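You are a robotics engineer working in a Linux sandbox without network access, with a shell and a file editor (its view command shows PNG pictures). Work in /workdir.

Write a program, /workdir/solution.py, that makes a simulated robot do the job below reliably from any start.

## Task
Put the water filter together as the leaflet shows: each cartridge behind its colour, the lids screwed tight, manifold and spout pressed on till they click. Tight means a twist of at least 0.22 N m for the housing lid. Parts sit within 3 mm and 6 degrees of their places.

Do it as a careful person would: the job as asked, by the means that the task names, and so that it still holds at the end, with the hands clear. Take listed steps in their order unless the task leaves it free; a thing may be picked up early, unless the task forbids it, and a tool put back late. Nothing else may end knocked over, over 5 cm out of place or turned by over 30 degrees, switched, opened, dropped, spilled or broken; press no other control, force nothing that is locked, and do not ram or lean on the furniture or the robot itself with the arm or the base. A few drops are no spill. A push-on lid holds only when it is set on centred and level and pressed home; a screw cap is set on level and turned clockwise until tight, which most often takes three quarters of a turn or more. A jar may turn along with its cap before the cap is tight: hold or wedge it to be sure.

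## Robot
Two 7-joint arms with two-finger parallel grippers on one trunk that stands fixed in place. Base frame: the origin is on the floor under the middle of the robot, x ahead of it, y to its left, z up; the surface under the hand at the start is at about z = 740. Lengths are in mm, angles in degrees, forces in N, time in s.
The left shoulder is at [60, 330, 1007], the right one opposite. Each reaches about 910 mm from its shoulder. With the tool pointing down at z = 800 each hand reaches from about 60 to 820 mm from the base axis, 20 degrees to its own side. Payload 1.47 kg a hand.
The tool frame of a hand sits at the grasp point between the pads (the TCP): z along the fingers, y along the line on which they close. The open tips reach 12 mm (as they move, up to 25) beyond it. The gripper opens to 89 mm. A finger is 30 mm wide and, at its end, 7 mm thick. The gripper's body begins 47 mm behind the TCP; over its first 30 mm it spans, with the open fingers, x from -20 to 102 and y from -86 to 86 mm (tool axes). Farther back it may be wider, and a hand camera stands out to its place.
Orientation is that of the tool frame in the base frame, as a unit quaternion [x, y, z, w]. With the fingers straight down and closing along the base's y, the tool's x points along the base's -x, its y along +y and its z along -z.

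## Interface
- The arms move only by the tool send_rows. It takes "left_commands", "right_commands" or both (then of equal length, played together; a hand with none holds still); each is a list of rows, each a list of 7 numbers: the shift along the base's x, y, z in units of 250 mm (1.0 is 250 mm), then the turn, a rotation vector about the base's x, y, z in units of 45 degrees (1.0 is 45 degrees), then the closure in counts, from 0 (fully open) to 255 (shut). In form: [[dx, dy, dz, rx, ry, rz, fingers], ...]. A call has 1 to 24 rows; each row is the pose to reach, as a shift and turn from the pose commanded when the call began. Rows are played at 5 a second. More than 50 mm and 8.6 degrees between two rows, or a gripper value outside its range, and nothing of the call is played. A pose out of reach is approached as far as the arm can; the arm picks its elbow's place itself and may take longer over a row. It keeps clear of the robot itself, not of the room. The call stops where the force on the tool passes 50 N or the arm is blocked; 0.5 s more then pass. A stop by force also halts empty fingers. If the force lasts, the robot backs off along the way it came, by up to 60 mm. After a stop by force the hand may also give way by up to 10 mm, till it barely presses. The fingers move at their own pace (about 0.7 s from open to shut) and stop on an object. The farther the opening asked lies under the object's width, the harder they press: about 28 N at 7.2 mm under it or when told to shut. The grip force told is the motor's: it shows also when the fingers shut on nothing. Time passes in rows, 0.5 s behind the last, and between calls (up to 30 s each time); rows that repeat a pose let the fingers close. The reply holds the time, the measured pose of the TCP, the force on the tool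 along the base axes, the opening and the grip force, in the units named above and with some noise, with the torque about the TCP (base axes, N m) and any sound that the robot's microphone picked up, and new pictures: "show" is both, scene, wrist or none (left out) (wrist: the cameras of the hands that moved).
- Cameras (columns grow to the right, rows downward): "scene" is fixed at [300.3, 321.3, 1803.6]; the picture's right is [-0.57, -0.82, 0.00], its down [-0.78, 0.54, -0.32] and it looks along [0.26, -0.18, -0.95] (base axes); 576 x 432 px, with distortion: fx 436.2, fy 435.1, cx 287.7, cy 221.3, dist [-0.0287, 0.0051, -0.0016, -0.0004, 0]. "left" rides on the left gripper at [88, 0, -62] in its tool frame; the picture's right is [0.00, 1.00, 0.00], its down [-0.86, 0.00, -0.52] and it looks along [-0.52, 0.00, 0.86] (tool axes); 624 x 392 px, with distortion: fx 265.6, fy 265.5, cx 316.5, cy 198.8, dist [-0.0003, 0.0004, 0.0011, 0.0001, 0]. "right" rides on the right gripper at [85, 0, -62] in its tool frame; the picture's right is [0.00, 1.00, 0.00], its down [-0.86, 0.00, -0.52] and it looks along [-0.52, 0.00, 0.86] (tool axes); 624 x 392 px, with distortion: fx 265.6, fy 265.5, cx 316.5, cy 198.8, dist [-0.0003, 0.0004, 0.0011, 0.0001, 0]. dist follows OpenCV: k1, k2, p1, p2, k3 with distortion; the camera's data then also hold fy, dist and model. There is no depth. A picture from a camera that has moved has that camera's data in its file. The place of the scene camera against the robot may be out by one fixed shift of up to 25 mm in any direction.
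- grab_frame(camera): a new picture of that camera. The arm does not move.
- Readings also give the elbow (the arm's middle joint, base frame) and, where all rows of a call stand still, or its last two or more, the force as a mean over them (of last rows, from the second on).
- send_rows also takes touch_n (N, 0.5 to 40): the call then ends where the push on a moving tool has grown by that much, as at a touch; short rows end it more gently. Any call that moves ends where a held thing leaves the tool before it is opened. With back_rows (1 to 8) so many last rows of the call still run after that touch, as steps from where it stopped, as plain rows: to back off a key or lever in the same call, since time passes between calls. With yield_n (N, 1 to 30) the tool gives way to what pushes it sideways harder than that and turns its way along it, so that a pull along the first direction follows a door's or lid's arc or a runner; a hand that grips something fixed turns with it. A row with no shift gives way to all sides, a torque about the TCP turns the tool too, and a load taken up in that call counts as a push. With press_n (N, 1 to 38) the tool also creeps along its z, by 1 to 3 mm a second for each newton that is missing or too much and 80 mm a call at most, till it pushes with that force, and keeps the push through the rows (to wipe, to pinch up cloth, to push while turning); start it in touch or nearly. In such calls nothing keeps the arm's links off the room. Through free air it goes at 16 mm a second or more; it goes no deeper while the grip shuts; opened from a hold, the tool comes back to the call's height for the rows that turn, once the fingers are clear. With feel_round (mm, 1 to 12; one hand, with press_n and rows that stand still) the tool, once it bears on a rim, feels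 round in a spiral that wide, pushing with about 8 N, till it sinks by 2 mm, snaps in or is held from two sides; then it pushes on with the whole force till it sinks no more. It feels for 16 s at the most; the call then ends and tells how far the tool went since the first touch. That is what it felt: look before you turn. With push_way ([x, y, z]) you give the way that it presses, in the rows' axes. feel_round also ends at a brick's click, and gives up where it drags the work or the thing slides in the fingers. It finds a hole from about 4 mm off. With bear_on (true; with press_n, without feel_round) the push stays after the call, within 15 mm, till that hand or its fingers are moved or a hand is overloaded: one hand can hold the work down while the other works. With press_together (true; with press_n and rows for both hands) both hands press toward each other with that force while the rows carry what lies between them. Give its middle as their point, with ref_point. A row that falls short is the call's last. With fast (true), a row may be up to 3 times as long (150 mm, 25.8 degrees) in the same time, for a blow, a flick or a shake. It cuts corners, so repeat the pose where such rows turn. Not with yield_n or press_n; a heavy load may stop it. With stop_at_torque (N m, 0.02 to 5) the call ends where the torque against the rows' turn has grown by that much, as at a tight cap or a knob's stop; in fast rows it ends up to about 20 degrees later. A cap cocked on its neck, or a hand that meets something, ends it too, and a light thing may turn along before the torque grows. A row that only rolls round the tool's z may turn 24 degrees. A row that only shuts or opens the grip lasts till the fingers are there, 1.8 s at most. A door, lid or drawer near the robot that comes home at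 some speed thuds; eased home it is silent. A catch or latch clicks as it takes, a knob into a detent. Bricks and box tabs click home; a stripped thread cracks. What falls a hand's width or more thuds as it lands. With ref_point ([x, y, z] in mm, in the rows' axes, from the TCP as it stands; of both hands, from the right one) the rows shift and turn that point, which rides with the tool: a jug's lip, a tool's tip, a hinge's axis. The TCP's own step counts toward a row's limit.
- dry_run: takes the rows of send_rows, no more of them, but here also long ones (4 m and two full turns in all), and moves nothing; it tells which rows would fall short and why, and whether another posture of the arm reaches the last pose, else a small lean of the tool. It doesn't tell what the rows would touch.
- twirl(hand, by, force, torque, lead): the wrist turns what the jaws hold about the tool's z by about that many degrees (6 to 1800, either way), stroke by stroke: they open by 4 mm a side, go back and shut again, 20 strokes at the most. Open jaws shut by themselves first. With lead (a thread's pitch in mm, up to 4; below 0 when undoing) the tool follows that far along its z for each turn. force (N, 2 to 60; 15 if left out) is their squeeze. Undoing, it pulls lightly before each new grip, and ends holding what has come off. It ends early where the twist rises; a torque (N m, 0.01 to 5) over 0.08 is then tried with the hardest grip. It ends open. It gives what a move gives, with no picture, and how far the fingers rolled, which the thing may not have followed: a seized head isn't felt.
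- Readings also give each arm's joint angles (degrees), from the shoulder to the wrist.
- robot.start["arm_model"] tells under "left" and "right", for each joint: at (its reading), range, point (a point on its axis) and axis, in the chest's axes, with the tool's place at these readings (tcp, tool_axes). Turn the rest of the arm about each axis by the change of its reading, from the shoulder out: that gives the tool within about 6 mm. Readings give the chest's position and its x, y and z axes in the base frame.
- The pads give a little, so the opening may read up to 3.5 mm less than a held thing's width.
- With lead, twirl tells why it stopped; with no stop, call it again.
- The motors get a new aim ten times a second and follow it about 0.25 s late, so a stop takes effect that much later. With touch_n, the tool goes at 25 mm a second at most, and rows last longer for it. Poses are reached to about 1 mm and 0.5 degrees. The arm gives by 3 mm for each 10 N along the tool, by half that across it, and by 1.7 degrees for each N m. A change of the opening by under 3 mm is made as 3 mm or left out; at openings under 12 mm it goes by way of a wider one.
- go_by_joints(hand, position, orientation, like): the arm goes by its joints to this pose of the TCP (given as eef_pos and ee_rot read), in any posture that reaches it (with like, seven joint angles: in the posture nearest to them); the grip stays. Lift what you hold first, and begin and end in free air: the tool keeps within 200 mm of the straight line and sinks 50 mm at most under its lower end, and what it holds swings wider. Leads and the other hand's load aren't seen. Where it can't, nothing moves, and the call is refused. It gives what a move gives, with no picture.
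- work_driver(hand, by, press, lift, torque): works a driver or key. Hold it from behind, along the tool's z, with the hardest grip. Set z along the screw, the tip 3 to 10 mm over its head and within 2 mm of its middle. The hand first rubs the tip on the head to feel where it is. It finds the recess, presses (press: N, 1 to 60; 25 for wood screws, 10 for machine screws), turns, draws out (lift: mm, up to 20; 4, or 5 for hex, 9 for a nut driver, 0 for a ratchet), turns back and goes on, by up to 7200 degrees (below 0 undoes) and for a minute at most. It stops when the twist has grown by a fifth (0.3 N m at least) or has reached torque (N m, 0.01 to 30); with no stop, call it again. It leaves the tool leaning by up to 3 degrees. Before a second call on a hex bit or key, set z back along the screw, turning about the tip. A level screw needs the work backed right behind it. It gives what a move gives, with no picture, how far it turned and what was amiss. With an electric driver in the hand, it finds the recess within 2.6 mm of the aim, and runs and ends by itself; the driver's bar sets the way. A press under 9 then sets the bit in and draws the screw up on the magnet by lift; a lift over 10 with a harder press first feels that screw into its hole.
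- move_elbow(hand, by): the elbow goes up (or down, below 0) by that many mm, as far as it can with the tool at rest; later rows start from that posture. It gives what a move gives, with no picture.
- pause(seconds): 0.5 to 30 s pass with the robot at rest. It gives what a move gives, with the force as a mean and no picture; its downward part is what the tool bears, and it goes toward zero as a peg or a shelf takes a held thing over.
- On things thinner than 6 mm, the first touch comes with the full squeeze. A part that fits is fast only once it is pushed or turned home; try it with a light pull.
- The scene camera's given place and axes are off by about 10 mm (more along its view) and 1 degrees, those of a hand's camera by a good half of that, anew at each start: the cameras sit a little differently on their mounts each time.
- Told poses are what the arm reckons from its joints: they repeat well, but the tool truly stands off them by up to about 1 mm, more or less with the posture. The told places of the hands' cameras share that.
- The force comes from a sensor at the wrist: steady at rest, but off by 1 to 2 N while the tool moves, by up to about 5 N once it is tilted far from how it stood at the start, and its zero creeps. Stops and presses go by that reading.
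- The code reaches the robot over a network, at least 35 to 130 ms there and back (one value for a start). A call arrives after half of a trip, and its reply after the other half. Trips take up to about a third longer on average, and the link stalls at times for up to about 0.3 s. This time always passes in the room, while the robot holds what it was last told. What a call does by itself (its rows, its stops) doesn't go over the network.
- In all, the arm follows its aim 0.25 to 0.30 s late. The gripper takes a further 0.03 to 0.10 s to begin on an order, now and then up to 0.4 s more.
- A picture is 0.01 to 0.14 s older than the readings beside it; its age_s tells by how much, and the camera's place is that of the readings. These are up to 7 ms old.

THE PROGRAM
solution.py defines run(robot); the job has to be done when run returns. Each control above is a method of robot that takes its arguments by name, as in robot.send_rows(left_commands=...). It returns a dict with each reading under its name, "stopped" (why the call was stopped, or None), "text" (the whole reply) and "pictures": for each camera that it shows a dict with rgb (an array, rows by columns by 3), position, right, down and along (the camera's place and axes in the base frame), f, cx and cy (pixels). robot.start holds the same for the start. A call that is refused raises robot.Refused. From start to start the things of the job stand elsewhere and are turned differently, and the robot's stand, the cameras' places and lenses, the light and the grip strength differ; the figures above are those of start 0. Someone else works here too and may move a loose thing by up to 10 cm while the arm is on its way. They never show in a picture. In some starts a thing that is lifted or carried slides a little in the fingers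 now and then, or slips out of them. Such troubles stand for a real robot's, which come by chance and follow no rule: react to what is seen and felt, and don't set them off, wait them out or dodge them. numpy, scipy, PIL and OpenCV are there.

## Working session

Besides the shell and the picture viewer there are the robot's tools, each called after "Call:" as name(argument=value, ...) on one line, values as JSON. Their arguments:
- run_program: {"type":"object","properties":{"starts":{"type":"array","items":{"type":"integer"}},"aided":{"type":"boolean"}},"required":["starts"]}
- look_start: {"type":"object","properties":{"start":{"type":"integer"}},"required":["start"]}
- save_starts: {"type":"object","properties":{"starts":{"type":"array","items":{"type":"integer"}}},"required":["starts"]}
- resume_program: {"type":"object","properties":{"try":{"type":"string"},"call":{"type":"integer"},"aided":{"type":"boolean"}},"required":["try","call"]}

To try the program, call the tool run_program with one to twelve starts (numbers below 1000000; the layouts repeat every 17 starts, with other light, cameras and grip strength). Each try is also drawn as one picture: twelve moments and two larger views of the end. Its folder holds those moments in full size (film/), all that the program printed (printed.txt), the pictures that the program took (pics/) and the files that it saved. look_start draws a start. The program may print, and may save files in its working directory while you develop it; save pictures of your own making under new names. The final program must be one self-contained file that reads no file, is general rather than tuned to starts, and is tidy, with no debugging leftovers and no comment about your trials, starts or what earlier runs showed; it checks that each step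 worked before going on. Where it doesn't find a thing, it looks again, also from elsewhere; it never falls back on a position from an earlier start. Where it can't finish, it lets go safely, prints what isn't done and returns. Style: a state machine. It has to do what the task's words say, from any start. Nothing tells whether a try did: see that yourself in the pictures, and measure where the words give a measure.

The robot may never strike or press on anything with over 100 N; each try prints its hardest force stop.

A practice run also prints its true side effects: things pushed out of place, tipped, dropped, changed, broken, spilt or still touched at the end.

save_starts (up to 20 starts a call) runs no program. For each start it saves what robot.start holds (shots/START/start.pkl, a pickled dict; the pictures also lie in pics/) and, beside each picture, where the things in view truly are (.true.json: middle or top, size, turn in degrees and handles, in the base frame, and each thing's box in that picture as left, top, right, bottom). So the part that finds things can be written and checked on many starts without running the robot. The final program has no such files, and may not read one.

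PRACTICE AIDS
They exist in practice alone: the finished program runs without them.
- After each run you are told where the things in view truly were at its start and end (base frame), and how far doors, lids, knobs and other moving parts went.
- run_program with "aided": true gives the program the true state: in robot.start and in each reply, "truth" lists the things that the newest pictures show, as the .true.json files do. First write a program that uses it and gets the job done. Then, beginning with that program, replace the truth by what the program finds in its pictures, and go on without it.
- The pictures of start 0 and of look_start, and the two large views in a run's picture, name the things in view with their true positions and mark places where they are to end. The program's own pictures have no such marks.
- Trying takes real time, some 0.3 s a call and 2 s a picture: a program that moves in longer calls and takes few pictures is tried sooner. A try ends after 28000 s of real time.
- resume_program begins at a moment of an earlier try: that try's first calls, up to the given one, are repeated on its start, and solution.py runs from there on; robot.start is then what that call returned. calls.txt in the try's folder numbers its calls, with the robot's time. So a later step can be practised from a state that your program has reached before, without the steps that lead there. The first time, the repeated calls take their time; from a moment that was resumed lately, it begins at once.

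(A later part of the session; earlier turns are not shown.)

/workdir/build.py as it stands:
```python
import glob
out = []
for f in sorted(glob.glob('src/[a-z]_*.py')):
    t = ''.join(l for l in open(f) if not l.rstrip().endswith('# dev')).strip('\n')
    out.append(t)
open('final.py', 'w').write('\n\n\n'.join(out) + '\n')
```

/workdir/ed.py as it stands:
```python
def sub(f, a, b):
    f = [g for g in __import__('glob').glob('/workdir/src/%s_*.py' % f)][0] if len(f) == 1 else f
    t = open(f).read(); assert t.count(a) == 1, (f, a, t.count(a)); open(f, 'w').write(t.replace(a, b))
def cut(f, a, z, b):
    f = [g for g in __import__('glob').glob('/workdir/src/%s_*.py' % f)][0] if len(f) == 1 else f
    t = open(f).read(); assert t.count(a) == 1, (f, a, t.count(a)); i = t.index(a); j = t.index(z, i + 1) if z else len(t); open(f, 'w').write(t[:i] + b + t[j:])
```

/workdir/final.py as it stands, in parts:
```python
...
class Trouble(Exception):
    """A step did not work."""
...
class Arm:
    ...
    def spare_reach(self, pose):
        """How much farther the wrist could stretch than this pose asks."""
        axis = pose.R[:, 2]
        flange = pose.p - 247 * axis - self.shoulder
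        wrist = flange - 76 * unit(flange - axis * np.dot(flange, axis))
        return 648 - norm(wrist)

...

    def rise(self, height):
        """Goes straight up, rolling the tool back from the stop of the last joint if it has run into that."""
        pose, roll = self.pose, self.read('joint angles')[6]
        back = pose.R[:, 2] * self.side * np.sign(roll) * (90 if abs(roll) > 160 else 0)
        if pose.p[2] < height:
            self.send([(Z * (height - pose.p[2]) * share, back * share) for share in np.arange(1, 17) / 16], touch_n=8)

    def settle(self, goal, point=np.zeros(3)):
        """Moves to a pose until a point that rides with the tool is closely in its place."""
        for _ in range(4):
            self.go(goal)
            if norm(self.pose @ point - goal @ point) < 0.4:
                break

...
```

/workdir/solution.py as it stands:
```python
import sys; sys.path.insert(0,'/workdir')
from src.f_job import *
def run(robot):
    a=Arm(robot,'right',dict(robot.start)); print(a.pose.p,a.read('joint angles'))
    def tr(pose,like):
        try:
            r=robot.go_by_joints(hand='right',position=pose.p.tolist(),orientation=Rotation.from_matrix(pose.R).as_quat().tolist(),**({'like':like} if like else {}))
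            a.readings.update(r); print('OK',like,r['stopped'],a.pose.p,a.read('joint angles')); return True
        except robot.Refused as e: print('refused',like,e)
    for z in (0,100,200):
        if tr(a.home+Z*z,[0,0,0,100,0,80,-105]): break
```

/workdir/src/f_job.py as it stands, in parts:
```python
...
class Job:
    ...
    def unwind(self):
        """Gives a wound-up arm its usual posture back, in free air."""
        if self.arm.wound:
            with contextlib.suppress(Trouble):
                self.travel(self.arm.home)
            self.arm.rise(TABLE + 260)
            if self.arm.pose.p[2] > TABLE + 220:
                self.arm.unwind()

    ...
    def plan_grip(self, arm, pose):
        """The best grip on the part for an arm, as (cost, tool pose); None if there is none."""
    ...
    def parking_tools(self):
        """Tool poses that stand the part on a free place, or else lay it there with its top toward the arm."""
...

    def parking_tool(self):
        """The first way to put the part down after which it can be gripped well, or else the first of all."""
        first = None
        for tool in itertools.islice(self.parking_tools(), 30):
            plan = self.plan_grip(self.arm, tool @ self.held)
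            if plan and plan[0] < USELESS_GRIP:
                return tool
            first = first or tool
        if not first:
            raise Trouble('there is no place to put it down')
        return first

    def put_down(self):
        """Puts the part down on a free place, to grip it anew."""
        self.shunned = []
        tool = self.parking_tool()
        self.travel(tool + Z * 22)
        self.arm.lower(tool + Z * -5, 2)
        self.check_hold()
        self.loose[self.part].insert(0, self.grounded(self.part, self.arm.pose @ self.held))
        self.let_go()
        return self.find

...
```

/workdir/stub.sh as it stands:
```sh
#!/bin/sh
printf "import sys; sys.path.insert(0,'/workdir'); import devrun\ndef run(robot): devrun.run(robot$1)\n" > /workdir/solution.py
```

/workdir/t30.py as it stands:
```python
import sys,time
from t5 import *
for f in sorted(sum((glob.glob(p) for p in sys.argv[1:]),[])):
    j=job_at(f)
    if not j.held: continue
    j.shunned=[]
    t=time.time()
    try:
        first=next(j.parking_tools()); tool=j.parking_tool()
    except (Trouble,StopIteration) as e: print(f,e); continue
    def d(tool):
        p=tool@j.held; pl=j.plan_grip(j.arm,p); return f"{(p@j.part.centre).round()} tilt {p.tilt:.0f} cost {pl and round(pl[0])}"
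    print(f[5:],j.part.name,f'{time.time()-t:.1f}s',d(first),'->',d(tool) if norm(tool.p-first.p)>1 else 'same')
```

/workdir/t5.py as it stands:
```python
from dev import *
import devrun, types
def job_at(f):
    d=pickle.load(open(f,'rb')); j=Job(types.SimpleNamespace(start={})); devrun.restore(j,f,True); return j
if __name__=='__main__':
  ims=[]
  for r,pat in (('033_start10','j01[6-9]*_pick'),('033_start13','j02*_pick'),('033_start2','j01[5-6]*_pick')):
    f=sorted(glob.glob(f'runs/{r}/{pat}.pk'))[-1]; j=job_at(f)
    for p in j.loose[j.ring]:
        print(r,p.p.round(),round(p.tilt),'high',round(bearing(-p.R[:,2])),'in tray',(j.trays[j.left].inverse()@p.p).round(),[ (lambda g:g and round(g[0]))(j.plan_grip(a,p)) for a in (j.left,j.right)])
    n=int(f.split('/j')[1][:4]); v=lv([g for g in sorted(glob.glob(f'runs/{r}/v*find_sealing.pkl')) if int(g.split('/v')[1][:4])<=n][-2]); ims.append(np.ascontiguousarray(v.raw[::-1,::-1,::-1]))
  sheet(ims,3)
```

```bash
cd /workdir && cat > p5.py <<'EOF'
from ed import *
cut('a', '    def rise(self, height):\n', '    def settle(', '')
sub('f', '''            self.arm.rise(TABLE + 260)
''', '')
cut('f', '    def parking_tool(self):\n', '    def put_down(self):', '''    def parking_tool(self):
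        """The first way to put the part down from which it can be gripped well, without folding the arm right up."""
        options = []
        for tool in itertools.islice(self.parking_tools(), 40):
            cost, grip = self.plan_grip(self.arm, tool @ self.held) or (USELESS_GRIP, tool)
            options.append((cost >= USELESS_GRIP, max(0, self.arm.spare_reach(grip) - 330), len(options), tool))
            if not any(options[-1][:2]):
                break
        if not options:
            raise Trouble('there is no place to put it down')
        return min(options)[3]

''')
EOF
python p5.py; sed -i 's/cost {pl and round(pl\[0\])}/cost {pl and round(pl[0])} d {pl and round(648-j.arm.spare_reach(pl[1]))}/' t30.py; python t30.py 'runs/083_start*/j*put_down.pk' 'runs/07*_start*/j*put_down.pk' | cut -c1-170
```

```text
071_start60/j0044_put_down.pk manifold 0.6s [ 444. -159.  765.] tilt 0 cost 2 d 344 -> same
072_start51/j0047_put_down.pk manifold 0.1s [698. 460. 765.] tilt 0 cost 2 d 575 -> same
073_start67/j0087_put_down.pk manifold 0.0s [ 468. -189.  765.] tilt 0 cost 2 d 356 -> same
074_start70/j0217_put_down.pk manifold 0.2s [610.  14. 759.] tilt 0 cost 2 d 559 -> same
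074_start70/j0220_put_down.pk manifold 0.3s [610.  14. 759.] tilt 0 cost 2 d 559 -> same
074_start70/j0222_put_down.pk manifold 0.3s [610.  14. 759.] tilt 0 cost 2 d 559 -> same
074_start70/j0224_put_down.pk manifold 0.3s [610.  14. 759.] tilt 0 cost 2 d 559 -> same
074_start70/j0226_put_down.pk manifold 0.3s [610.  14. 759.] tilt 0 cost 2 d 559 -> same
074_start70/j0228_put_down.pk manifold 0.3s [610.  14. 759.] tilt 0 cost 2 d 559 -> same
074_start70/j0230_put_down.pk manifold 0.3s [610.  14. 759.] tilt 0 cost 2 d 559 -> same
074_start74/j0320_put_down.pk manifold 0.3s [483. -51. 765.] tilt 0 cost 1 d 494 -> same
074_start75/j0208_put_down.pk manifold 0.4s [ 525. -260.  765.] tilt 0 cost 2 d 394 -> same
074_start79/j0233_put_down.pk manifold 0.5s [ 464. -213.  765.] tilt 0 cost 2 d 345 -> same
074_start81/j0211_put_down.pk manifold 0.0s [706.  86. 759.] tilt 0 cost 2 d 615 -> same
076_start70/j0040_put_down.pk manifold 0.2s [610.  14. 759.] tilt 0 cost 2 d 559 -> same
076_start70/j0046_put_down.pk manifold 0.3s [613.  44. 759.] tilt 0 cost 2 d 546 -> same
077_start72/j0109_put_down.pk manifold 1.6s [ 580. -203.  765.] tilt 0 cost 20 d 636 -> same
077_start72/j0113_put_down.pk manifold 1.6s [ 580. -203.  765.] tilt 0 cost 20 d 636 -> same
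077_start72/j0117_put_down.pk manifold 4.8s [ 520. -202.  773.] tilt 4 cost 4 d 637 -> same
079_start72/j0010_put_down.pk manifold 1.6s [ 580. -203.  765.] tilt 0 cost 20 d 636 -> same
079_start72/j0015_put_down.pk manifold 5.2s [ 491. -171.  773.] tilt 4 cost 1 d 594 -> same
083_start83/j0131_put_down.pk white cartridge 9.2s [684. 311. 759.] tilt 91 cost 291 d 546 -> [676. 511. 767.] tilt 95 cost 59 d 400
083_start83/j0155_put_down.pk white cartridge 5.4s [684. 311. 759.] tilt 90 cost 285 d 514 -> [586. 510. 767.] tilt 94 cost 68 d 544
083_start83/j0182_put_down.pk white cartridge 0.6s [684. 311. 759.] tilt 90 cost 285 d 514 -> [680. 221. 759.] tilt 90 cost 52 d 588
083_start83/j0209_put_down.pk white cartridge 0.6s [684. 311. 759.] tilt 89 cost 285 d 514 -> [680. 221. 759.] tilt 89 cost 51 d 588
083_start83/j0237_put_down.pk white cartridge 0.5s [684. 311. 759.] tilt 90 cost 258 d 515 -> [680. 221. 759.] tilt 90 cost 52 d 588
083_start83/j0263_put_down.pk white cartridge 0.5s [684. 311. 759.] tilt 90 cost 258 d 515 -> [680. 221. 759.] tilt 90 cost 52 d 588
083_start83/j0290_put_down.pk white cartridge 0.5s [684. 311. 759.] tilt 90 cost 258 d 515 -> [680. 221. 759.] tilt 90 cost 52 d 588
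083_start83/j0313_put_down.pk white cartridge 0.5s [684. 311. 759.] tilt 90 cost 258 d 515 -> [680. 221. 759.] tilt 90 cost 52 d 588
083_start83/j0337_put_down.pk white cartridge 0.5s [684. 311. 759.] tilt 90 cost 258 d 515 -> [680. 221. 759.] tilt 90 cost 52 d 588
083_start83/j0364_put_down.pk white cartridge 0.5s [684. 311. 759.] tilt 90 cost 258 d 515 -> [680. 221. 759.] tilt 90 cost 52 d 588
083_start83/j0422_put_down.pk white cartridge 0.8s [684. 311. 759.] tilt 90 cost 261 d 587 -> [682. 251. 759.] tilt 90 cost 52 d 585
083_start83/j0451_put_down.pk white cartridge 5.5s [684. 311. 759.] tilt 90 cost 285 d 514 -> [586. 510. 767.] tilt 94 cost 68 d 544
083_start83/j0478_put_down.pk white cartridge 0.5s [684. 311. 759.] tilt 90 cost 257 d 515 -> [680. 221. 759.] tilt 90 cost 52 d 588
083_start83/j0595_put_down.pk black cartridge 0.1s [646. 451. 765.] tilt 90 cost 52 d 343 -> same
083_start84/j0148_put_down.pk white cartridge 0.7s [565. 378. 765.] tilt 90 cost 273 d 433 -> [614. 111. 759.] tilt 90 cost 54 d 545
083_start84/j0179_put_down.pk white cartridge 0.6s [565. 378. 765.] tilt 89 cost 52 d 265 -> [614. 111. 759.] tilt 89 cost 53 d 545
083_start84/j0306_put_down.pk black cartridge 0.0s [595. 348. 796.] tilt 2 cost 1 d 466 -> same
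083_start85/j0244_put_down.pk spout 0.0s [ 605. -102.  772.] tilt 89 cost 52 d 398 -> same
083_start87/j0138_put_down.pk white cartridge 1.2s [617. 111. 759.] tilt 92 cost 255 d 532 -> [614.  -9. 759.] tilt 92 cost 62 d 502
083_start87/j0201_put_down.pk white cartridge 1.7s [617. 111. 759.] tilt 90 cost 282 d 526 -> [535. 328. 765.] tilt 90 cost 65 d 341
083_start87/j0227_put_down.pk white cartridge 2.0s [617. 111. 759.] tilt 90 cost 282 d 526 -> [535. 328. 765.] tilt 90 cost 65 d 341
083_start87/j0251_put_down.pk white cartridge 2.2s [617. 111. 759.] tilt 90 cost 282 d 526 -> [535. 328. 765.] tilt 90 cost 66 d 339
083_start87/j0275_put_down.pk white cartridge 0.1s [617. 111. 759.] tilt 90 cost 65 d 548 -> same
083_start87/j0392_put_down.pk black cartridge 0.5s [594. 328. 765.] tilt 90 cost 256 d 443 -> [594. 298. 765.] tilt 90 cost 60 d 328
083_start87/j0422_put_down.pk black cartridge 0.8s [594. 328. 765.] tilt 90 cost 54 d 303 -> [617. 110. 759.] tilt 90 cost 65 d 548
083_start87/j0663_put_down.pk orange cartridge 0.3s [594. 328. 765.] tilt 90 cost 53 d 300 -> [595. 418. 765.] tilt 90 cost 54 d 320
083_start87/j0794_put_down.pk orange cartridge 0.1s [594. 328. 765.] tilt 90 cost 51 d 328 -> same
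083_start87/j0833_put_down.pk orange cartridge 0.0s [594. 328. 796.] tilt 1 cost 1 d 465 -> same
083_start89/j0240_put_down.pk black cartridge 0.1s [629. 295. 796.] tilt 1 cost 1 d 505 -> same
083_start90/j0173_put_down.pk lid 0.5s [525. -51. 773.] tilt 15 cost 1 d 585 -> same
083_start90/j0253_put_down.pk lid 0.1s [525. -51. 771.] tilt 101 cost 63 d 504 -> same
083_start90/j0316_put_down.pk lid 0.1s [525. -51. 771.] tilt 91 cost 51 d 349 -> same
083_start91/j0084_put_down.pk white cartridge 0.3s [546. 512. 765.] tilt 90 cost 52 d 274 -> [570. 287. 759.] tilt 90 cost 69 d 546
083_start91/j0182_put_down.pk black cartridge 0.3s [546. 452. 765.] tilt 89 cost 71 d 295 -> [570. 287. 759.] tilt 89 cost 53 d 547
083_start91/j0209_put_down.pk black cartridge 0.3s [546. 452. 765.] tilt 91 cost 53 d 261 -> [570. 287. 759.] tilt 91 cost 51 d 507
083_start92/j0156_put_down.pk lid 0.2s [ 525. -202.  774.] tilt 91 cost 52 d 273 -> [ 525. -172.  774.] tilt 91 cost 51 d 359
083_start92/j0186_put_down.pk lid 0.0s [ 525. -202.  774.] tilt 0 cost 1 d 407 -> same
083_start92/j0189_put_down.pk lid 0.0s [ 525. -202.  774.] tilt 0 cost 1 d 407 -> same
083_start92/j0192_put_down.pk lid 0.0s [ 525. -202.  774.] tilt 0 cost 1 d 407 -> same
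083_start92/j0195_put_down.pk lid 0.0s [ 525. -202.  774.] tilt 0 cost 1 d 407 -> same
083_start92/j0198_put_down.pk lid 0.0s [ 525. -202.  774.] tilt 0 cost 1 d 407 -> same
083_start92/j0201_put_down.pk lid 0.0s [ 525. -202.  774.] tilt 0 cost 1 d 407 -> same
083_start92/j0204_put_down.pk lid 0.0s [ 525. -202.  774.] tilt 0 cost 1 d 407 -> same
083_start92/j0257_put_down.pk lid 1.8s [614. 298. 773.] tilt 98 cost 300 d 377 -> [494. 329. 773.] tilt 98 cost 57 d 468
083_start92/j0286_put_down.pk lid 0.3s [ 525. -202.  774.] tilt 90 cost 69 d 644 -> same
083_start92/j0316_put_down.pk lid 0.0s [ 525. -202.  774.] tilt 10 cost 1 d 431 -> same
083_start92/j0376_put_down.pk lid 0.2s [ 525. -292.  773.] tilt 110 cost 266 d 396 -> [ 525. -322.  773.] tilt 110 cost 73 d 446
```

```bash
cd /workdir && python build.py && awk 'length>120' final.py; rm -rf tmp/src_087; cp -r src tmp/src_087; ./stub.sh ", drop='mix', goon=True"
```

```text
(no output)
```

Call:
run_program(starts=[83,87,92,112,113,114,115,116,117,118,119,120], aided=true)

```text
start 83: the program ran to its end; ended at 1154 s after 460 calls; force stops 0; side effects: none; picture: runs/087_start83/film.png
truly, at the start (base frame, mm): water filter base middle [561.0, 197.0, 817.0], turned -93.0 degrees; sediment cartridge middle [627.0, 541.0, 796.0], turned -81.0 degrees; sealing ring middle [513.0, 658.0, 753.0], turned 134.0 degrees; carbon cartridge middle [629.0, 443.0, 796.0], turned 92.0 degrees; sealing ring middle [499.0, 500.0, 755.0], turned 13.0 degrees; mineral cartridge middle [645.0, 593.0, 796.0], turned -90.0 degrees; sealing ring middle [432.0, 353.0, 742.0], turned 158.0 degrees; housing lid middle [536.0, -13.0, 772.0], turned 121.0 degrees; housing lid middle [510.0, -110.0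, 772.0], turned -90.0 degrees; housing lid middle [534.0, -198.0, 772.0], turned 127.0 degrees; pipe manifold middle [600.0, -110.0, 767.0], turned -90.0 degrees; swivel spout middle [675.0, -106.0, 795.0], turned -180.0 degrees; filter lid tray middle [585.0, -110.0, 758.0], turned -90.0 degrees; cartridge tray middle [585.0, 510.0, 748.0], turned -90.0 degrees
truly, at the end (base frame, mm): water filter base middle [556.0, 196.0, 817.0], turned -96.0 degrees; sediment cartridge middle [627.0, 541.0, 796.0], turned -81.0 degrees; sealing ring middle [513.0, 658.0, 753.0], turned 134.0 degrees; carbon cartridge middle [629.0, 443.0, 796.0], turned 92.0 degrees; sealing ring middle [499.0, 500.0, 755.0], turned 13.0 degrees; mineral cartridge middle [645.0, 593.0, 796.0], turned -90.0 degrees; sealing ring middle [432.0, 353.0, 742.0], turned 158.0 degrees; housing lid middle [559.0, 131.0, 867.0], turned -25.0 degrees; housing lid middle [576.0, 300.0, 866.0], turned 134.0 degrees; housing lid middle [567.0, 215.0, 866.0], turned -20.0 degrees; pipe manifold middle [564.0, 185.0, 902.0], turned -96.0 degrees; swivel spout middle [520.0, 74.0, 959.0], turned -95.0 degrees; cartridge tray middle [585.0, 510.0, 748.0], turned -90.0 degrees

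start 87: the program ran to its end; ended at 1938 s after 602 calls; force stops 0; side effects: none; picture: runs/087_start87/film.png
truly, at the start (base frame, mm): water filter base middle [499.0, 55.0, 817.0], turned -91.0 degrees; sediment cartridge middle [595.0, 360.0, 796.0], turned -90.0 degrees; sealing ring middle [660.0, 496.0, 753.0], turned -169.0 degrees; carbon cartridge middle [605.0, 295.0, 796.0], turned 25.0 degrees; sealing ring middle [393.0, 414.0, 755.0], turned -104.0 degrees; mineral cartridge middle [595.0, 443.0, 796.0], turned -90.0 degrees; sealing ring middle [630.0, 213.0, 753.0], turned 170.0 degrees; housing lid middle [460.0, -177.0, 772.0], turned -90.0 degrees; housing lid middle [460.0, -260.0, 772.0], turned -90.0 degrees; housing lid middle [474.0, -354.0, 772.0], turned 149.0 degrees; pipe manifold middle [550.0, -260.0, 767.0], turned -90.0 degrees; swivel spout middle [625.0, -256.0, 795.0], turned -180.0 degrees; cartridge tray middle [535.0, 360.0, 748.0], turned -90.0 degrees; filter lid tray middle [535.0, -260.0, 758.0], turned -90.0 degrees; water filter leaflet middle [798.0, 73.0, 873.0], turned -87.0 degrees
truly, at the end (base frame, mm): water filter base middle [498.0, 55.0, 817.0], turned -93.0 degrees; sediment cartridge middle [595.0, 360.0, 796.0], turned -90.0 degrees; sealing ring middle [660.0, 496.0, 753.0], turned -169.0 degrees; carbon cartridge middle [605.0, 295.0, 796.0], turned 25.0 degrees; sealing ring middle [393.0, 414.0, 755.0], turned -104.0 degrees; mineral cartridge middle [595.0, 443.0, 796.0], turned -90.0 degrees; sealing ring middle [630.0, 213.0, 753.0], turned 170.0 degrees; housing lid middle [503.0, -11.0, 866.0], turned 97.0 degrees; housing lid middle [513.0, 159.0, 866.0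], turned 137.0 degrees; housing lid middle [508.0, 74.0, 866.0], turned 15.0 degrees; pipe manifold middle [506.0, 44.0, 902.0], turned -93.0 degrees; swivel spout middle [460.0, -84.0, 756.0], turned -127.0 degrees; cartridge tray middle [535.0, 360.0, 748.0], turned -90.0 degrees

start 92: the program ran to its end; ended at 881 s after 368 calls; force stops 0; side effects: wf lid2 on the floor; picture: runs/087_start92/film.png
truly, at the start (base frame, mm): water filter base middle [576.0, 38.0, 817.0], turned -91.0 degrees; sediment cartridge middle [645.0, 360.0, 796.0], turned -90.0 degrees; sealing ring middle [434.0, 292.0, 752.0], turned 74.0 degrees; carbon cartridge middle [662.0, 253.0, 796.0], turned 45.0 degrees; sealing ring middle [477.0, 441.0, 754.0], turned 48.0 degrees; mineral cartridge middle [646.0, 413.0, 796.0], turned 18.0 degrees; sealing ring middle [724.0, 355.0, 757.0], turned -155.0 degrees; housing lid middle [513.0, -163.0, 772.0], turned -63.0 degrees; housing lid middle [510.0, -260.0, 772.0], turned -90.0 degrees; housing lid middle [510.0, -343.0, 772.0], turned -90.0 degrees; pipe manifold middle [600.0, -260.0, 767.0], turned -90.0 degrees; swivel spout middle [675.0, -256.0, 795.0], turned -180.0 degrees; filter lid tray middle [585.0, -260.0, 758.0], turned -90.0 degrees; cartridge tray middle [585.0, 360.0, 748.0], turned -90.0 degrees; water filter leaflet middle [846.0, 22.0, 873.0], turned -87.0 degrees
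truly, at the end (base frame, mm): water filter base middle [576.0, 38.0, 817.0], turned -92.0 degrees; sediment cartridge middle [645.0, 360.0, 796.0], turned -90.0 degrees; sealing ring middle [434.0, 292.0, 752.0], turned 74.0 degrees; carbon cartridge middle [662.0, 253.0, 796.0], turned 45.0 degrees; sealing ring middle [477.0, 441.0, 754.0], turned 48.0 degrees; mineral cartridge middle [646.0, 413.0, 796.0], turned 18.0 degrees; sealing ring middle [724.0, 355.0, 757.0], turned -155.0 degrees; housing lid middle [586.0, 58.0, 866.0], turned 168.0 degrees; housing lid middle [588.0, 142.0, 866.0], turned 118.0 degrees; pipe manifold middle [600.0, -260.0, 767.0], turned -90.0 degrees; swivel spout middle [675.0, -256.0, 795.0], turned -180.0 degrees; cartridge tray middle [585.0, 360.0, 748.0], turned -90.0 degrees

start 112: the program ran to its end; ended at 818 s after 306 calls; force stops 0; side effects: none; picture: runs/087_start112/film.png
truly, at the start (base frame, mm): water filter base middle [476.0, 207.0, 817.0], turned -88.0 degrees; sediment cartridge middle [559.0, 484.0, 796.0], turned 111.0 degrees; sealing ring middle [558.0, 569.0, 748.0], turned 70.0 degrees; carbon cartridge middle [544.0, 412.0, 796.0], turned 139.0 degrees; sealing ring middle [391.0, 498.0, 754.0], turned -55.0 degrees; mineral cartridge middle [478.0, 735.0, 790.0], turned 116.0 degrees; sealing ring middle [630.0, 460.0, 754.0], turned 167.0 degrees; housing lid middle [410.0, -23.0, 772.0], turned -79.0 degrees; housing lid middle [390.0, -98.0, 772.0], turned -93.0 degrees; housing lid middle [385.0, -181.0, 772.0], turned -93.0 degrees; pipe manifold middle [479.0, -102.0, 767.0], turned -93.0 degrees; swivel spout middle [554.0, -102.0, 795.0], turned 177.0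 degrees; cartridge tray middle [485.0, 510.0, 748.0], turned -90.0 degrees; filter lid tray middle [465.0, -101.0, 758.0], turned -93.0 degrees; water filter leaflet middle [747.0, 183.0, 873.0], turned -88.0 degrees
truly, at the end (base frame, mm): water filter base middle [475.0, 207.0, 817.0], turned -90.0 degrees; sediment cartridge middle [559.0, 484.0, 796.0], turned 111.0 degrees; sealing ring middle [558.0, 569.0, 748.0], turned 70.0 degrees; carbon cartridge middle [544.0, 412.0, 796.0], turned 139.0 degrees; sealing ring middle [391.0, 498.0, 754.0], turned -55.0 degrees; sealing ring middle [630.0, 460.0, 754.0], turned 167.0 degrees; housing lid middle [484.0, 312.0, 866.0], turned 102.0 degrees; housing lid middle [484.0, 142.0, 866.0], turned 97.0 degrees; housing lid middle [484.0, 227.0, 866.0], turned 128.0 degrees; pipe manifold middle [484.0, 197.0, 902.0], turned -90.0 degrees; swivel spout middle [451.0, 81.0, 959.0], turned -89.0 degrees; cartridge tray middle [485.0, 510.0, 748.0], turned -90.0 degrees

start 113: the program ran to its end; ended at 560 s after 286 calls; force stops 0; side effects: none; picture: runs/087_start113/film.png
truly, at the start (base frame, mm): water filter base middle [496.0, 101.0, 817.0], turned -97.0 degrees; sediment cartridge middle [580.0, 440.0, 796.0], turned -62.0 degrees; sealing ring middle [633.0, 223.0, 742.0], turned 26.0 degrees; carbon cartridge middle [600.0, 351.0, 796.0], turned -46.0 degrees; sealing ring middle [421.0, 437.0, 755.0], turned 91.0 degrees; mineral cartridge middle [466.0, 612.0, 790.0], turned -116.0 degrees; sealing ring middle [679.0, 538.0, 752.0], turned -128.0 degrees; housing lid middle [451.0, -131.0, 772.0], turned -90.0 degrees; housing lid middle [450.0, -214.0,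 772.0], turned -90.0 degrees; housing lid middle [450.0, -297.0, 772.0], turned -90.0 degrees; pipe manifold middle [540.0, -214.0, 767.0], turned -90.0 degrees; swivel spout middle [615.0, -210.0, 795.0], turned -180.0 degrees; filter lid tray middle [525.0, -214.0, 758.0], turned -90.0 degrees; cartridge tray middle [535.0, 410.0, 748.0], turned -90.0 degrees; water filter leaflet middle [794.0, 108.0, 873.0], turned -87.0 degrees
truly, at the end (base frame, mm): water filter base middle [496.0, 101.0, 817.0], turned -97.0 degrees; sediment cartridge middle [518.0, 205.0, 820.0], turned 77.0 degrees; sealing ring middle [633.0, 223.0, 742.0], turned 26.0 degrees; carbon cartridge middle [508.0, 119.0, 820.0], turned -21.0 degrees; sealing ring middle [421.0, 437.0, 755.0], turned 91.0 degrees; mineral cartridge middle [496.0, 36.0, 820.0], turned 115.0 degrees; sealing ring middle [679.0, 538.0, 752.0], turned -128.0 degrees; housing lid middle [451.0, -131.0, 772.0], turned -90.0 degrees; housing lid middle [450.0, -214.0, 772.0], turned -90.0 degrees; housing lid middle [450.0, -297.0, 772.0], turned -90.0 degrees; pipe manifold middle [540.0, -214.0, 767.0], turned -90.0 degrees; swivel spout middle [615.0, -210.0, 795.0], turned -180.0 degrees; cartridge tray middle [535.0, 410.0, 748.0], turned -90.0 degrees

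start 114: the program ran to its end; ended at 709 s after 355 calls; force stops 0; side effects: none; picture: runs/087_start114/film.png
truly, at the start (base frame, mm): water filter base middle [561.0, 95.0, 817.0], turned -90.0 degrees; sediment cartridge middle [630.0, 441.0, 796.0], turned -7.0 degrees; sealing ring middle [730.0, 393.0, 742.0], turned 75.0 degrees; carbon cartridge middle [616.0, 312.0, 796.0], turned -92.0 degrees; sealing ring middle [428.0, 201.0, 742.0], turned -173.0 degrees; mineral cartridge middle [766.0, 473.0, 790.0], turned -174.0 degrees; sealing ring middle [456.0, 393.0, 753.0], turned -74.0 degrees; housing lid middle [526.0, -127.0, 772.0], turned -108.0 degrees; housing lid middle [521.0, -224.0, 772.0], turned 94.0 degrees; housing lid middle [520.0, -304.0, 772.0], turned 94.0 degrees; pipe manifold middle [592.0, -216.0, 767.0], turned -90.0 degrees; swivel spout middle [667.0, -211.0, 795.0], turned -179.0 degrees; filter lid tray middle [577.0, -216.0, 758.0], turned -90.0 degrees; cartridge tray middle [560.0, 397.0, 748.0], turned -92.0 degrees
truly, at the end (base frame, mm): water filter base middle [561.0, 95.0, 817.0], turned -90.0 degrees; sediment cartridge middle [569.0, 199.0, 820.0], turned 25.0 degrees; sealing ring middle [726.0, 396.0, 742.0], turned 78.0 degrees; carbon cartridge middle [570.0, 116.0, 820.0], turned 21.0 degrees; sealing ring middle [428.0, 201.0, 742.0], turned -173.0 degrees; mineral cartridge middle [571.0, 31.0, 820.0], turned 39.0 degrees; sealing ring middle [457.0, 393.0, 753.0], turned -74.0 degrees; housing lid middle [526.0, -127.0, 772.0], turned -108.0 degrees; housing lid middle [521.0, -224.0, 772.0], turned 94.0 degrees; housing lid middle [520.0, -304.0, 772.0], turned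 94.0 degrees; pipe manifold middle [592.0, -216.0, 767.0], turned -90.0 degrees; swivel spout middle [667.0, -211.0, 795.0], turned -179.0 degrees; cartridge tray middle [560.0, 397.0, 748.0], turned -92.0 degrees

start 115: the program ran to its end; ended at 971 s after 397 calls; force stops 0; side effects: none; picture: runs/087_start115/film.png
truly, at the start (base frame, mm): water filter base middle [591.0, 56.0, 817.0], turned -87.0 degrees; sediment cartridge middle [679.0, 361.0, 796.0], turned -93.0 degrees; sealing ring middle [606.0, 533.0, 742.0], turned -12.0 degrees; carbon cartridge middle [695.0, 277.0, 796.0], turned -90.0 degrees; sealing ring middle [804.0, 370.0, 742.0], turned 51.0 degrees; mineral cartridge middle [691.0, 471.0, 796.0], turned -98.0 degrees; sealing ring middle [712.0, 52.0, 742.0], turned 103.0 degrees; housing lid middle [533.0, -184.0, 772.0], turned -84.0 degrees; housing lid middle [542.0, -266.0, 772.0], turned -84.0 degrees; housing lid middle [550.0, -349.0, 772.0], turned -84.0 degrees; pipe manifold middle [631.0, -257.0, 767.0], turned -84.0 degrees; swivel spout middle [705.0, -246.0, 795.0], turned -174.0 degrees; filter lid tray middle [616.0, -259.0, 758.0], turned -84.0 degrees; cartridge tray middle [635.0, 360.0, 748.0], turned -90.0 degrees
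truly, at the end (base frame, mm): water filter base middle [592.0, 56.0, 817.0], turned -88.0 degrees; sediment cartridge middle [679.0, 361.0, 796.0], turned -93.0 degrees; sealing ring middle [606.0, 533.0, 742.0], turned -12.0 degrees; carbon cartridge middle [695.0, 277.0, 796.0], turned -90.0 degrees; sealing ring middle [804.0, 370.0, 742.0], turned 51.0 degrees; mineral cartridge middle [691.0, 471.0, 796.0], turned -98.0 degrees; sealing ring middle [712.0, 52.0, 742.0], turned 103.0 degrees; housing lid middle [74.0, 166.0, 72.0], turned -135.0 degrees; housing lid middle [597.0, 161.0, 866.0], turned -12.0 degrees; housing lid middle [600.0, 76.0, 866.0], turned 94.0 degrees; pipe manifold middle [631.0, -257.0, 767.0], turned -84.0 degrees; swivel spout middle [705.0, -246.0, 795.0], turned -174.0 degrees

start 116: the program ran to its end; ended at 2197 s after 678 calls; force stops 0; side effects: wf spout on the floor; picture: runs/087_start116/film.png
truly, at the start (base frame, mm): water filter base middle [526.0, 10.0, 817.0], turned -88.0 degrees; sediment cartridge middle [577.0, 308.0, 796.0], turned 31.0 degrees; sealing ring middle [390.0, 373.0, 754.0], turned 84.0 degrees; carbon cartridge middle [595.0, 227.0, 796.0], turned -90.0 degrees; sealing ring middle [469.0, 356.0, 755.0], turned -157.0 degrees; mineral cartridge middle [525.0, 527.0, 790.0], turned -96.0 degrees; sealing ring middle [390.0, 134.0, 742.0], turned 137.0 degrees; housing lid middle [450.0, -222.0, 772.0], turned -94.0 degrees; housing lid middle [443.0, -305.0, 772.0], turned -94.0 degrees; housing lid middle [450.0, -392.0, 772.0], turned 81.0 degrees; pipe manifold middle [533.0, -312.0, 767.0], turned -94.0 degrees; swivel spout middle [608.0, -314.0, 795.0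], turned 176.0 degrees; filter lid tray middle [518.0, -311.0, 758.0], turned -94.0 degrees; cartridge tray middle [535.0, 310.0, 748.0], turned -90.0 degrees
truly, at the end (base frame, mm): water filter base middle [522.0, 8.0, 817.0], turned -91.0 degrees; sediment cartridge middle [577.0, 308.0, 796.0], turned 31.0 degrees; sealing ring middle [390.0, 373.0, 754.0], turned 84.0 degrees; carbon cartridge middle [595.0, 227.0, 796.0], turned -90.0 degrees; sealing ring middle [469.0, 356.0, 755.0], turned -157.0 degrees; mineral cartridge middle [525.0, 527.0, 790.0], turned -96.0 degrees; sealing ring middle [390.0, 134.0, 742.0], turned 137.0 degrees; housing lid middle [531.0, -57.0, 866.0], turned 96.0 degrees; housing lid middle [533.0, 113.0, 866.0], turned 135.0 degrees; housing lid middle [532.0, 28.0, 866.0], turned -59.0 degrees; swivel spout middle [87.0, -263.0, 38.0], turned 14.0 degrees; filter lid tray middle [518.0, -311.0, 758.0], turned -94.0 degrees; cartridge tray middle [535.0, 310.0, 748.0], turned -90.0 degrees

start 117: the program ran to its end; ended at 1954 s after 698 calls; force stops 0; side effects: none; picture: runs/087_start117/film.png
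truly, at the start (base frame, mm): water filter base middle [561.0, 197.0, 817.0], turned -93.0 degrees; sediment cartridge middle [627.0, 541.0, 796.0], turned -81.0 degrees; sealing ring middle [513.0, 658.0, 753.0], turned 134.0 degrees; carbon cartridge middle [629.0, 443.0, 796.0], turned 92.0 degrees; sealing ring middle [499.0, 500.0, 755.0], turned 13.0 degrees; mineral cartridge middle [645.0, 593.0, 796.0], turned -90.0 degrees; sealing ring middle [432.0, 353.0, 742.0], turned 158.0 degrees; housing lid middle [536.0, -13.0, 772.0], turned 121.0 degrees; housing lid middle [510.0, -110.0, 772.0], turned -90.0 degrees; housing lid middle [534.0, -198.0, 772.0], turned 127.0 degrees; pipe manifold middle [600.0, -110.0, 767.0], turned -90.0 degrees; swivel spout middle [675.0, -106.0, 795.0], turned -180.0 degrees; filter lid tray middle [585.0, -110.0, 758.0], turned -90.0 degrees; cartridge tray middle [585.0, 510.0, 748.0], turned -90.0 degrees
truly, at the end (base frame, mm): water filter base middle [558.0, 196.0, 817.0], turned -96.0 degrees; sediment cartridge middle [627.0, 541.0, 796.0], turned -81.0 degrees; sealing ring middle [513.0, 658.0, 753.0], turned 134.0 degrees; carbon cartridge middle [629.0, 443.0, 796.0], turned 92.0 degrees; sealing ring middle [499.0, 500.0, 755.0], turned 13.0 degrees; mineral cartridge middle [645.0, 593.0, 796.0], turned -90.0 degrees; sealing ring middle [432.0, 353.0, 742.0], turned 158.0 degrees; housing lid middle [579.0, 299.0, 866.0], turned -46.0 degrees; housing lid middle [569.0, 215.0, 866.0], turned 124.0 degrees; housing lid middle [560.0, 131.0, 866.0], turned -38.0 degrees; pipe manifold middle [566.0, 185.0, 902.0], turned -96.0 degrees; swivel spout middle [521.0, 75.0, 959.0], turned -96.0 degrees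; cartridge tray middle [585.0, 510.0, 748.0], turned -90.0 degrees

start 118: the program ran to its end; ended at 2192 s after 657 calls; force stops 0; side effects: none; picture: runs/087_start118/film.png
truly, at the start (base frame, mm): water filter base middle [497.0, 112.0, 817.0], turned -90.0 degrees; sediment cartridge middle [595.0, 410.0, 796.0], turned -90.0 degrees; sealing ring middle [490.0, 570.0, 751.0], turned -61.0 degrees; carbon cartridge middle [614.0, 305.0, 796.0], turned 123.0 degrees; sealing ring middle [444.0, 413.0, 754.0], turned -129.0 degrees; mineral cartridge middle [614.0, 461.0, 796.0], turned -96.0 degrees; sealing ring middle [623.0, 180.0, 742.0], turned 117.0 degrees; housing lid middle [455.0, -105.0, 772.0], turned -92.0 degrees; housing lid middle [453.0, -188.0, 772.0], turned -92.0 degrees; housing lid middle [451.0, -271.0, 772.0], turned -92.0 degrees; pipe manifold middle [543.0, -191.0, 767.0], turned -92.0 degrees; swivel spout middle [618.0, -189.0, 795.0], turned 179.0 degrees; filter lid tray middle [528.0, -190.0, 758.0], turned -92.0 degrees; cartridge tray middle [535.0, 410.0, 748.0], turned -90.0 degrees
truly, at the end (base frame, mm): water filter base middle [496.0, 112.0, 817.0], turned -92.0 degrees; sediment cartridge middle [595.0, 410.0, 796.0], turned -90.0 degrees; sealing ring middle [490.0, 570.0, 751.0], turned -61.0 degrees; carbon cartridge middle [614.0, 305.0, 796.0], turned 123.0 degrees; sealing ring middle [444.0, 413.0, 754.0], turned -129.0 degrees; mineral cartridge middle [614.0, 461.0, 796.0], turned -96.0 degrees; sealing ring middle [623.0, 180.0, 742.0], turned 117.0 degrees; housing lid middle [503.0, 47.0, 866.0], turned 88.0 degrees; housing lid middle [505.0, 132.0, 866.0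], turned 82.0 degrees; housing lid middle [507.0, 216.0, 866.0], turned 139.0 degrees; pipe manifold middle [504.0, 102.0, 902.0], turned -92.0 degrees; swivel spout middle [445.0, -49.0, 762.0], turned 93.0 degrees; cartridge tray middle [535.0, 410.0, 748.0], turned -90.0 degrees

start 119: the program ran to its end; ended at 883 s after 358 calls; force stops 0; side effects: wf lid0 on the floor; picture: runs/087_start119/film.png
truly, at the start (base frame, mm): water filter base middle [575.0, 155.0, 817.0], turned -92.0 degrees; sediment cartridge middle [714.0, 459.0, 796.0], turned 179.0 degrees; sealing ring middle [535.0, 516.0, 753.0], turned -47.0 degrees; carbon cartridge middle [695.0, 377.0, 796.0], turned -90.0 degrees; sealing ring middle [491.0, 352.0, 754.0], turned 102.0 degrees; mineral cartridge middle [698.0, 625.0, 790.0], turned -11.0 degrees; sealing ring middle [600.0, 359.0, 753.0], turned -48.0 degrees; housing lid middle [560.0, -77.0, 772.0], turned -90.0 degrees; housing lid middle [560.0, -160.0, 772.0], turned -90.0 degrees; housing lid middle [560.0, -243.0, 772.0], turned -90.0 degrees; pipe manifold middle [650.0, -160.0, 767.0], turned -90.0 degrees; swivel spout middle [725.0, -156.0, 795.0], turned -180.0 degrees; filter lid tray middle [635.0, -160.0, 758.0], turned -90.0 degrees
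truly, at the end (base frame, mm): water filter base middle [575.0, 155.0, 817.0], turned -93.0 degrees; sediment cartridge middle [714.0, 459.0, 796.0], turned 179.0 degrees; sealing ring middle [535.0, 516.0, 753.0], turned -47.0 degrees; carbon cartridge middle [695.0, 377.0, 796.0], turned -90.0 degrees; sealing ring middle [491.0, 352.0, 754.0], turned 102.0 degrees; mineral cartridge middle [698.0, 625.0, 790.0], turned -11.0 degrees; sealing ring middle [600.0, 359.0, 753.0], turned -48.0 degrees; housing lid middle [393.0, -127.0, 24.0], turned -146.0 degrees; housing lid middle [590.0, 260.0, 866.0], turned 67.0 degrees; housing lid middle [585.0, 175.0, 867.0], turned 124.0 degrees; pipe manifold middle [650.0, -160.0, 767.0], turned -90.0 degrees; swivel spout middle [725.0, -156.0, 795.0], turned -180.0 degrees; cartridge tray middle [635.0, 460.0, 748.0], turned -90.0 degrees

start 120: the program ran to its end; ended at 1262 s after 514 calls; force stops 0; side effects: wf lid2 on the floor; picture: runs/087_start120/film.png
truly, at the start (base frame, mm): water filter base middle [570.0, -1.0, 817.0], turned -82.0 degrees; sediment cartridge middle [645.0, 310.0, 796.0], turned -90.0 degrees; sealing ring middle [442.0, 142.0, 742.0], turned 10.0 degrees; carbon cartridge middle [645.0, 227.0, 796.0], turned -90.0 degrees; sealing ring middle [714.0, 402.0, 758.0], turned -147.0 degrees; mineral cartridge middle [645.0, 393.0, 796.0], turned -90.0 degrees; sealing ring middle [617.0, 479.0, 742.0], turned 16.0 degrees; housing lid middle [483.0, -229.0, 772.0], turned -88.0 degrees; housing lid middle [486.0, -312.0, 772.0], turned -88.0 degrees; housing lid middle [489.0, -395.0, 772.0], turned -88.0 degrees; pipe manifold middle [576.0, -308.0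, 767.0], turned -88.0 degrees; swivel spout middle [651.0, -301.0, 795.0], turned -178.0 degrees; filter lid tray middle [561.0, -309.0, 758.0], turned -88.0 degrees
truly, at the end (base frame, mm): water filter base middle [570.0, -1.0, 817.0], turned -83.0 degrees; sediment cartridge middle [645.0, 310.0, 796.0], turned -90.0 degrees; sealing ring middle [442.0, 142.0, 742.0], turned 10.0 degrees; carbon cartridge middle [645.0, 227.0, 796.0], turned -90.0 degrees; sealing ring middle [714.0, 402.0, 758.0], turned -147.0 degrees; mineral cartridge middle [645.0, 393.0, 796.0], turned -90.0 degrees; sealing ring middle [617.0, 479.0, 742.0], turned 16.0 degrees; housing lid middle [566.0, 104.0, 866.0], turned 109.0 degrees; housing lid middle [576.0, 20.0, 866.0], turned 125.0 degrees; pipe manifold middle [576.0, -308.0, 767.0], turned -88.0 degrees; swivel spout middle [651.0, -301.0, 795.0], turned -178.0 degrees; filter lid tray middle [561.0, -309.0, 758.0], turned -88.0 degrees
```

```bash
cd /workdir && for s in 92 115 119 120; do echo == $s; grep -E "DROPPED|TROUBLE|GAVE|put_down|drag|thud|loose" runs/087_start$s/log.txt | cut -c1-190 | head -24; done
```

```text
== 92
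   DROPPED at [564.2  -1.  896.8] 22 30
   TROUBLE it slipped out of the fingers right [564.2  -1.  896.9] 0.0
   loose [([513.0, -165.0, 746.0], 0, 'err [ 0.3 -1.9  0.5] tilt 0.0/0'), ([510.0, -262.0, 746.0], 1, 'err [ 0.1 -1.9  0.5] tilt 0.9/0'), ([478.0, 161.0, 767.0], 91, 'err [0.4 0.2 0.1] tilt 
   DROPPED at [ 521.7 -135.7  932.6] 5 19
   TROUBLE it slipped out of the fingers right [ 521.8 -135.7  932.4] 0.0
   loose [([486.0, -287.0, 774.0], 90, 'err [-0.1 -0.8  0.3] tilt 90.3/90'), ([436.0, 140.0, 766.0], 86, 'err [-0.8  0.5 -0.2] tilt 86.2/90'), ([478.0, 161.0, 767.0], 91, 'err [41.4 21.2 -0.
#192 491s drag [lid on housing 3]
#212 540s drag [lid on housing 3]
   #221 heard thud, thud, thud ([0.2, -0.6, -0.6], [-0.4, -0.4, -0.1])
   TROUBLE it is not where it was seen left [387.8 161.7 910.6] 88.8
   TROUBLE it is not where it was seen left [457.1 199.2 909.5] 88.8
   TROUBLE it is nowhere to be seen left [ 575.2   99.9 1070.3] 88.8
   TROUBLE it is nowhere to be seen left [ 550.1  100.  1070.2] 88.8
   TROUBLE it is nowhere to be seen left [ 599.7  100.3 1070.1] 88.8
   TROUBLE it is nowhere to be seen left [ 575.1   99.8 1070.3] 88.8
   TROUBLE it is nowhere to be seen left [ 550.    99.6 1069.5] 88.8
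   GAVE UP lid on housing 3
== 115
   #58 heard thud, thud ([-0.2, -0.3, -0.8], [0.1, -0.2, 0.0])
   DROPPED at [569.9  16.9 898.9] 13 22
   TROUBLE it slipped out of the fingers left [569.9  16.9 898.9] 0.0
   loose [([542.0, -266.0, 746.0], 0, 'err [-0.1 -0.3  0.5] tilt 0.0/0'), ([550.0, -349.0, 746.0], 0, 'err [-0.2 -0.4  0.5] tilt 0.0/0')]
   DROPPED at [599.   76.2 924. ] 26 29
   TROUBLE it slipped out of the fingers right [599.   76.2 924. ] 0.0
   loose [([493.0, 26.0, 786.0], 138, 'err [-0.4 -0.3 -0.2] tilt 138.1/139')]
#182 433s put_down [lid on housing 2]
#206 492s put_down [lid on housing 2]
   TROUBLE it is nowhere to be seen left [ 599.5  100.9 1070.3] 88.6
   TROUBLE it is nowhere to be seen left [ 574.8   99.9 1070. ] 88.6
   TROUBLE it is nowhere to be seen left [ 549.8   99.9 1070.3] 88.6
   TROUBLE it is nowhere to be seen left [ 600.   101.2 1070.6] 88.6
   TROUBLE it is nowhere to be seen left [ 575.1  100.2 1069.9] 88.6
   TROUBLE it is nowhere to be seen left [ 549.7  100.  1070.1] 88.6
   GAVE UP lid on housing 3
== 119
   DROPPED at [574.   91.7 932.3] 13 24
   TROUBLE it slipped out of the fingers left [574.   91.6 932.2] 0.0
   loose [([561.0, -162.0, 746.0], 0, 'err [ 0.8 -1.8  0.5] tilt 0.0/0'), ([453.0, -34.0, 767.0], 90, 'err [ 0.1 -1.1 -0.7] tilt 89.6/90'), ([560.0, -243.0, 746.0], 0, 'err [0.1 0.1 0.5] til
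   DROPPED at [564.5 -93.9 840.6] 4 26
   TROUBLE it slipped out of the fingers left [564.5 -93.9 840.5] 0.0
   loose [([565.0, -148.0, 746.0], 0, 'err [ 1.4 -0.8  0.5] tilt 0.0/0'), ([453.0, -34.0, 767.0], 90, 'err [-0.5 -1.3 -0.7] tilt 89.5/90')]
   #185 heard thud ([-0.3, 0.1, -0.6], [0.3, 0.0, -0.3])
   DROPPED at [570.2  88.4 935. ] 20 24
   #186 heard thud ([-0.4, -0.1, -0.1], [0.2, -0.1, -0.2])
   TROUBLE it slipped out of the fingers left [569.7  88.2 935.3] 0.0
   loose []
   TROUBLE it is nowhere to be seen left [ 574.6  100.4 1070.3] 88.8
   TROUBLE it is nowhere to be seen left [ 550.   100.1 1069.8] 88.8
   TROUBLE it is nowhere to be seen left [ 600.1   99.8 1069.7] 88.8
   TROUBLE it is nowhere to be seen left [ 575.2   99.9 1069.9] 88.8
   TROUBLE it is nowhere to be seen left [ 550.1   99.8 1069.5] 88.8
   TROUBLE it is nowhere to be seen left [ 600.4  100.3 1070. ] 88.8
   GAVE UP lid on housing 3
== 120
   DROPPED at [537.9 -34.5 897.7] 15 23
   TROUBLE it slipped out of the fingers right [537.8 -34.5 897.7] 0.0
   loose [([484.0, -230.0, 746.0], 0, 'err [ -4.6 164.6   0.5] tilt 0.0/0'), ([532.0, -23.0, 774.0], 0, 'err [-0.1 -0.6  4.5] tilt 0.1/0'), ([490.0, -396.0, 746.0], 0, 'err [ 1.  -0.6  0.5] 
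   DROPPED at [577.7  19.4 933.6] 22 26
   TROUBLE it slipped out of the fingers right [577.7  19.4 933.5] 0.0
   loose [([523.0, -19.0, 806.0], 179, 'err [  0.6   0.3 -16.4] tilt 179.2/0')]
   TROUBLE the fingers met something on their way down right [519.3 -18.4 810.5] 72.0
#234 602s drag [lid on housing 3]
#253 657s drag [lid on housing 3]
#275 718s drag [lid on housing 3]
#308 805s put_down [lid on housing 3]
#336 869s put_down [lid on housing 3]
   #367 heard thud, thud ([-1.0, 0.1, -0.3], [1.0, 0.0, -0.1])
   DROPPED at [559.3 -91.1 935.7] 13 19
   TROUBLE it slipped out of the fingers left [559.3 -91.1 935.7] 0.0
   loose []
   TROUBLE it is nowhere to be seen left [ 599.8   99.8 1069.3] 88.8
   TROUBLE it is nowhere to be seen left [ 575.1   99.8 1070.1] 88.8
   TROUBLE it is nowhere to be seen left [ 550.8   99.8 1069.8] 88.8
   TROUBLE it is nowhere to be seen left [ 599.7  100.8 1070. ] 88.8
   TROUBLE it is nowhere to be seen left [ 575.   100.2 1070. ] 88.8
   GAVE UP lid on housing 3
```

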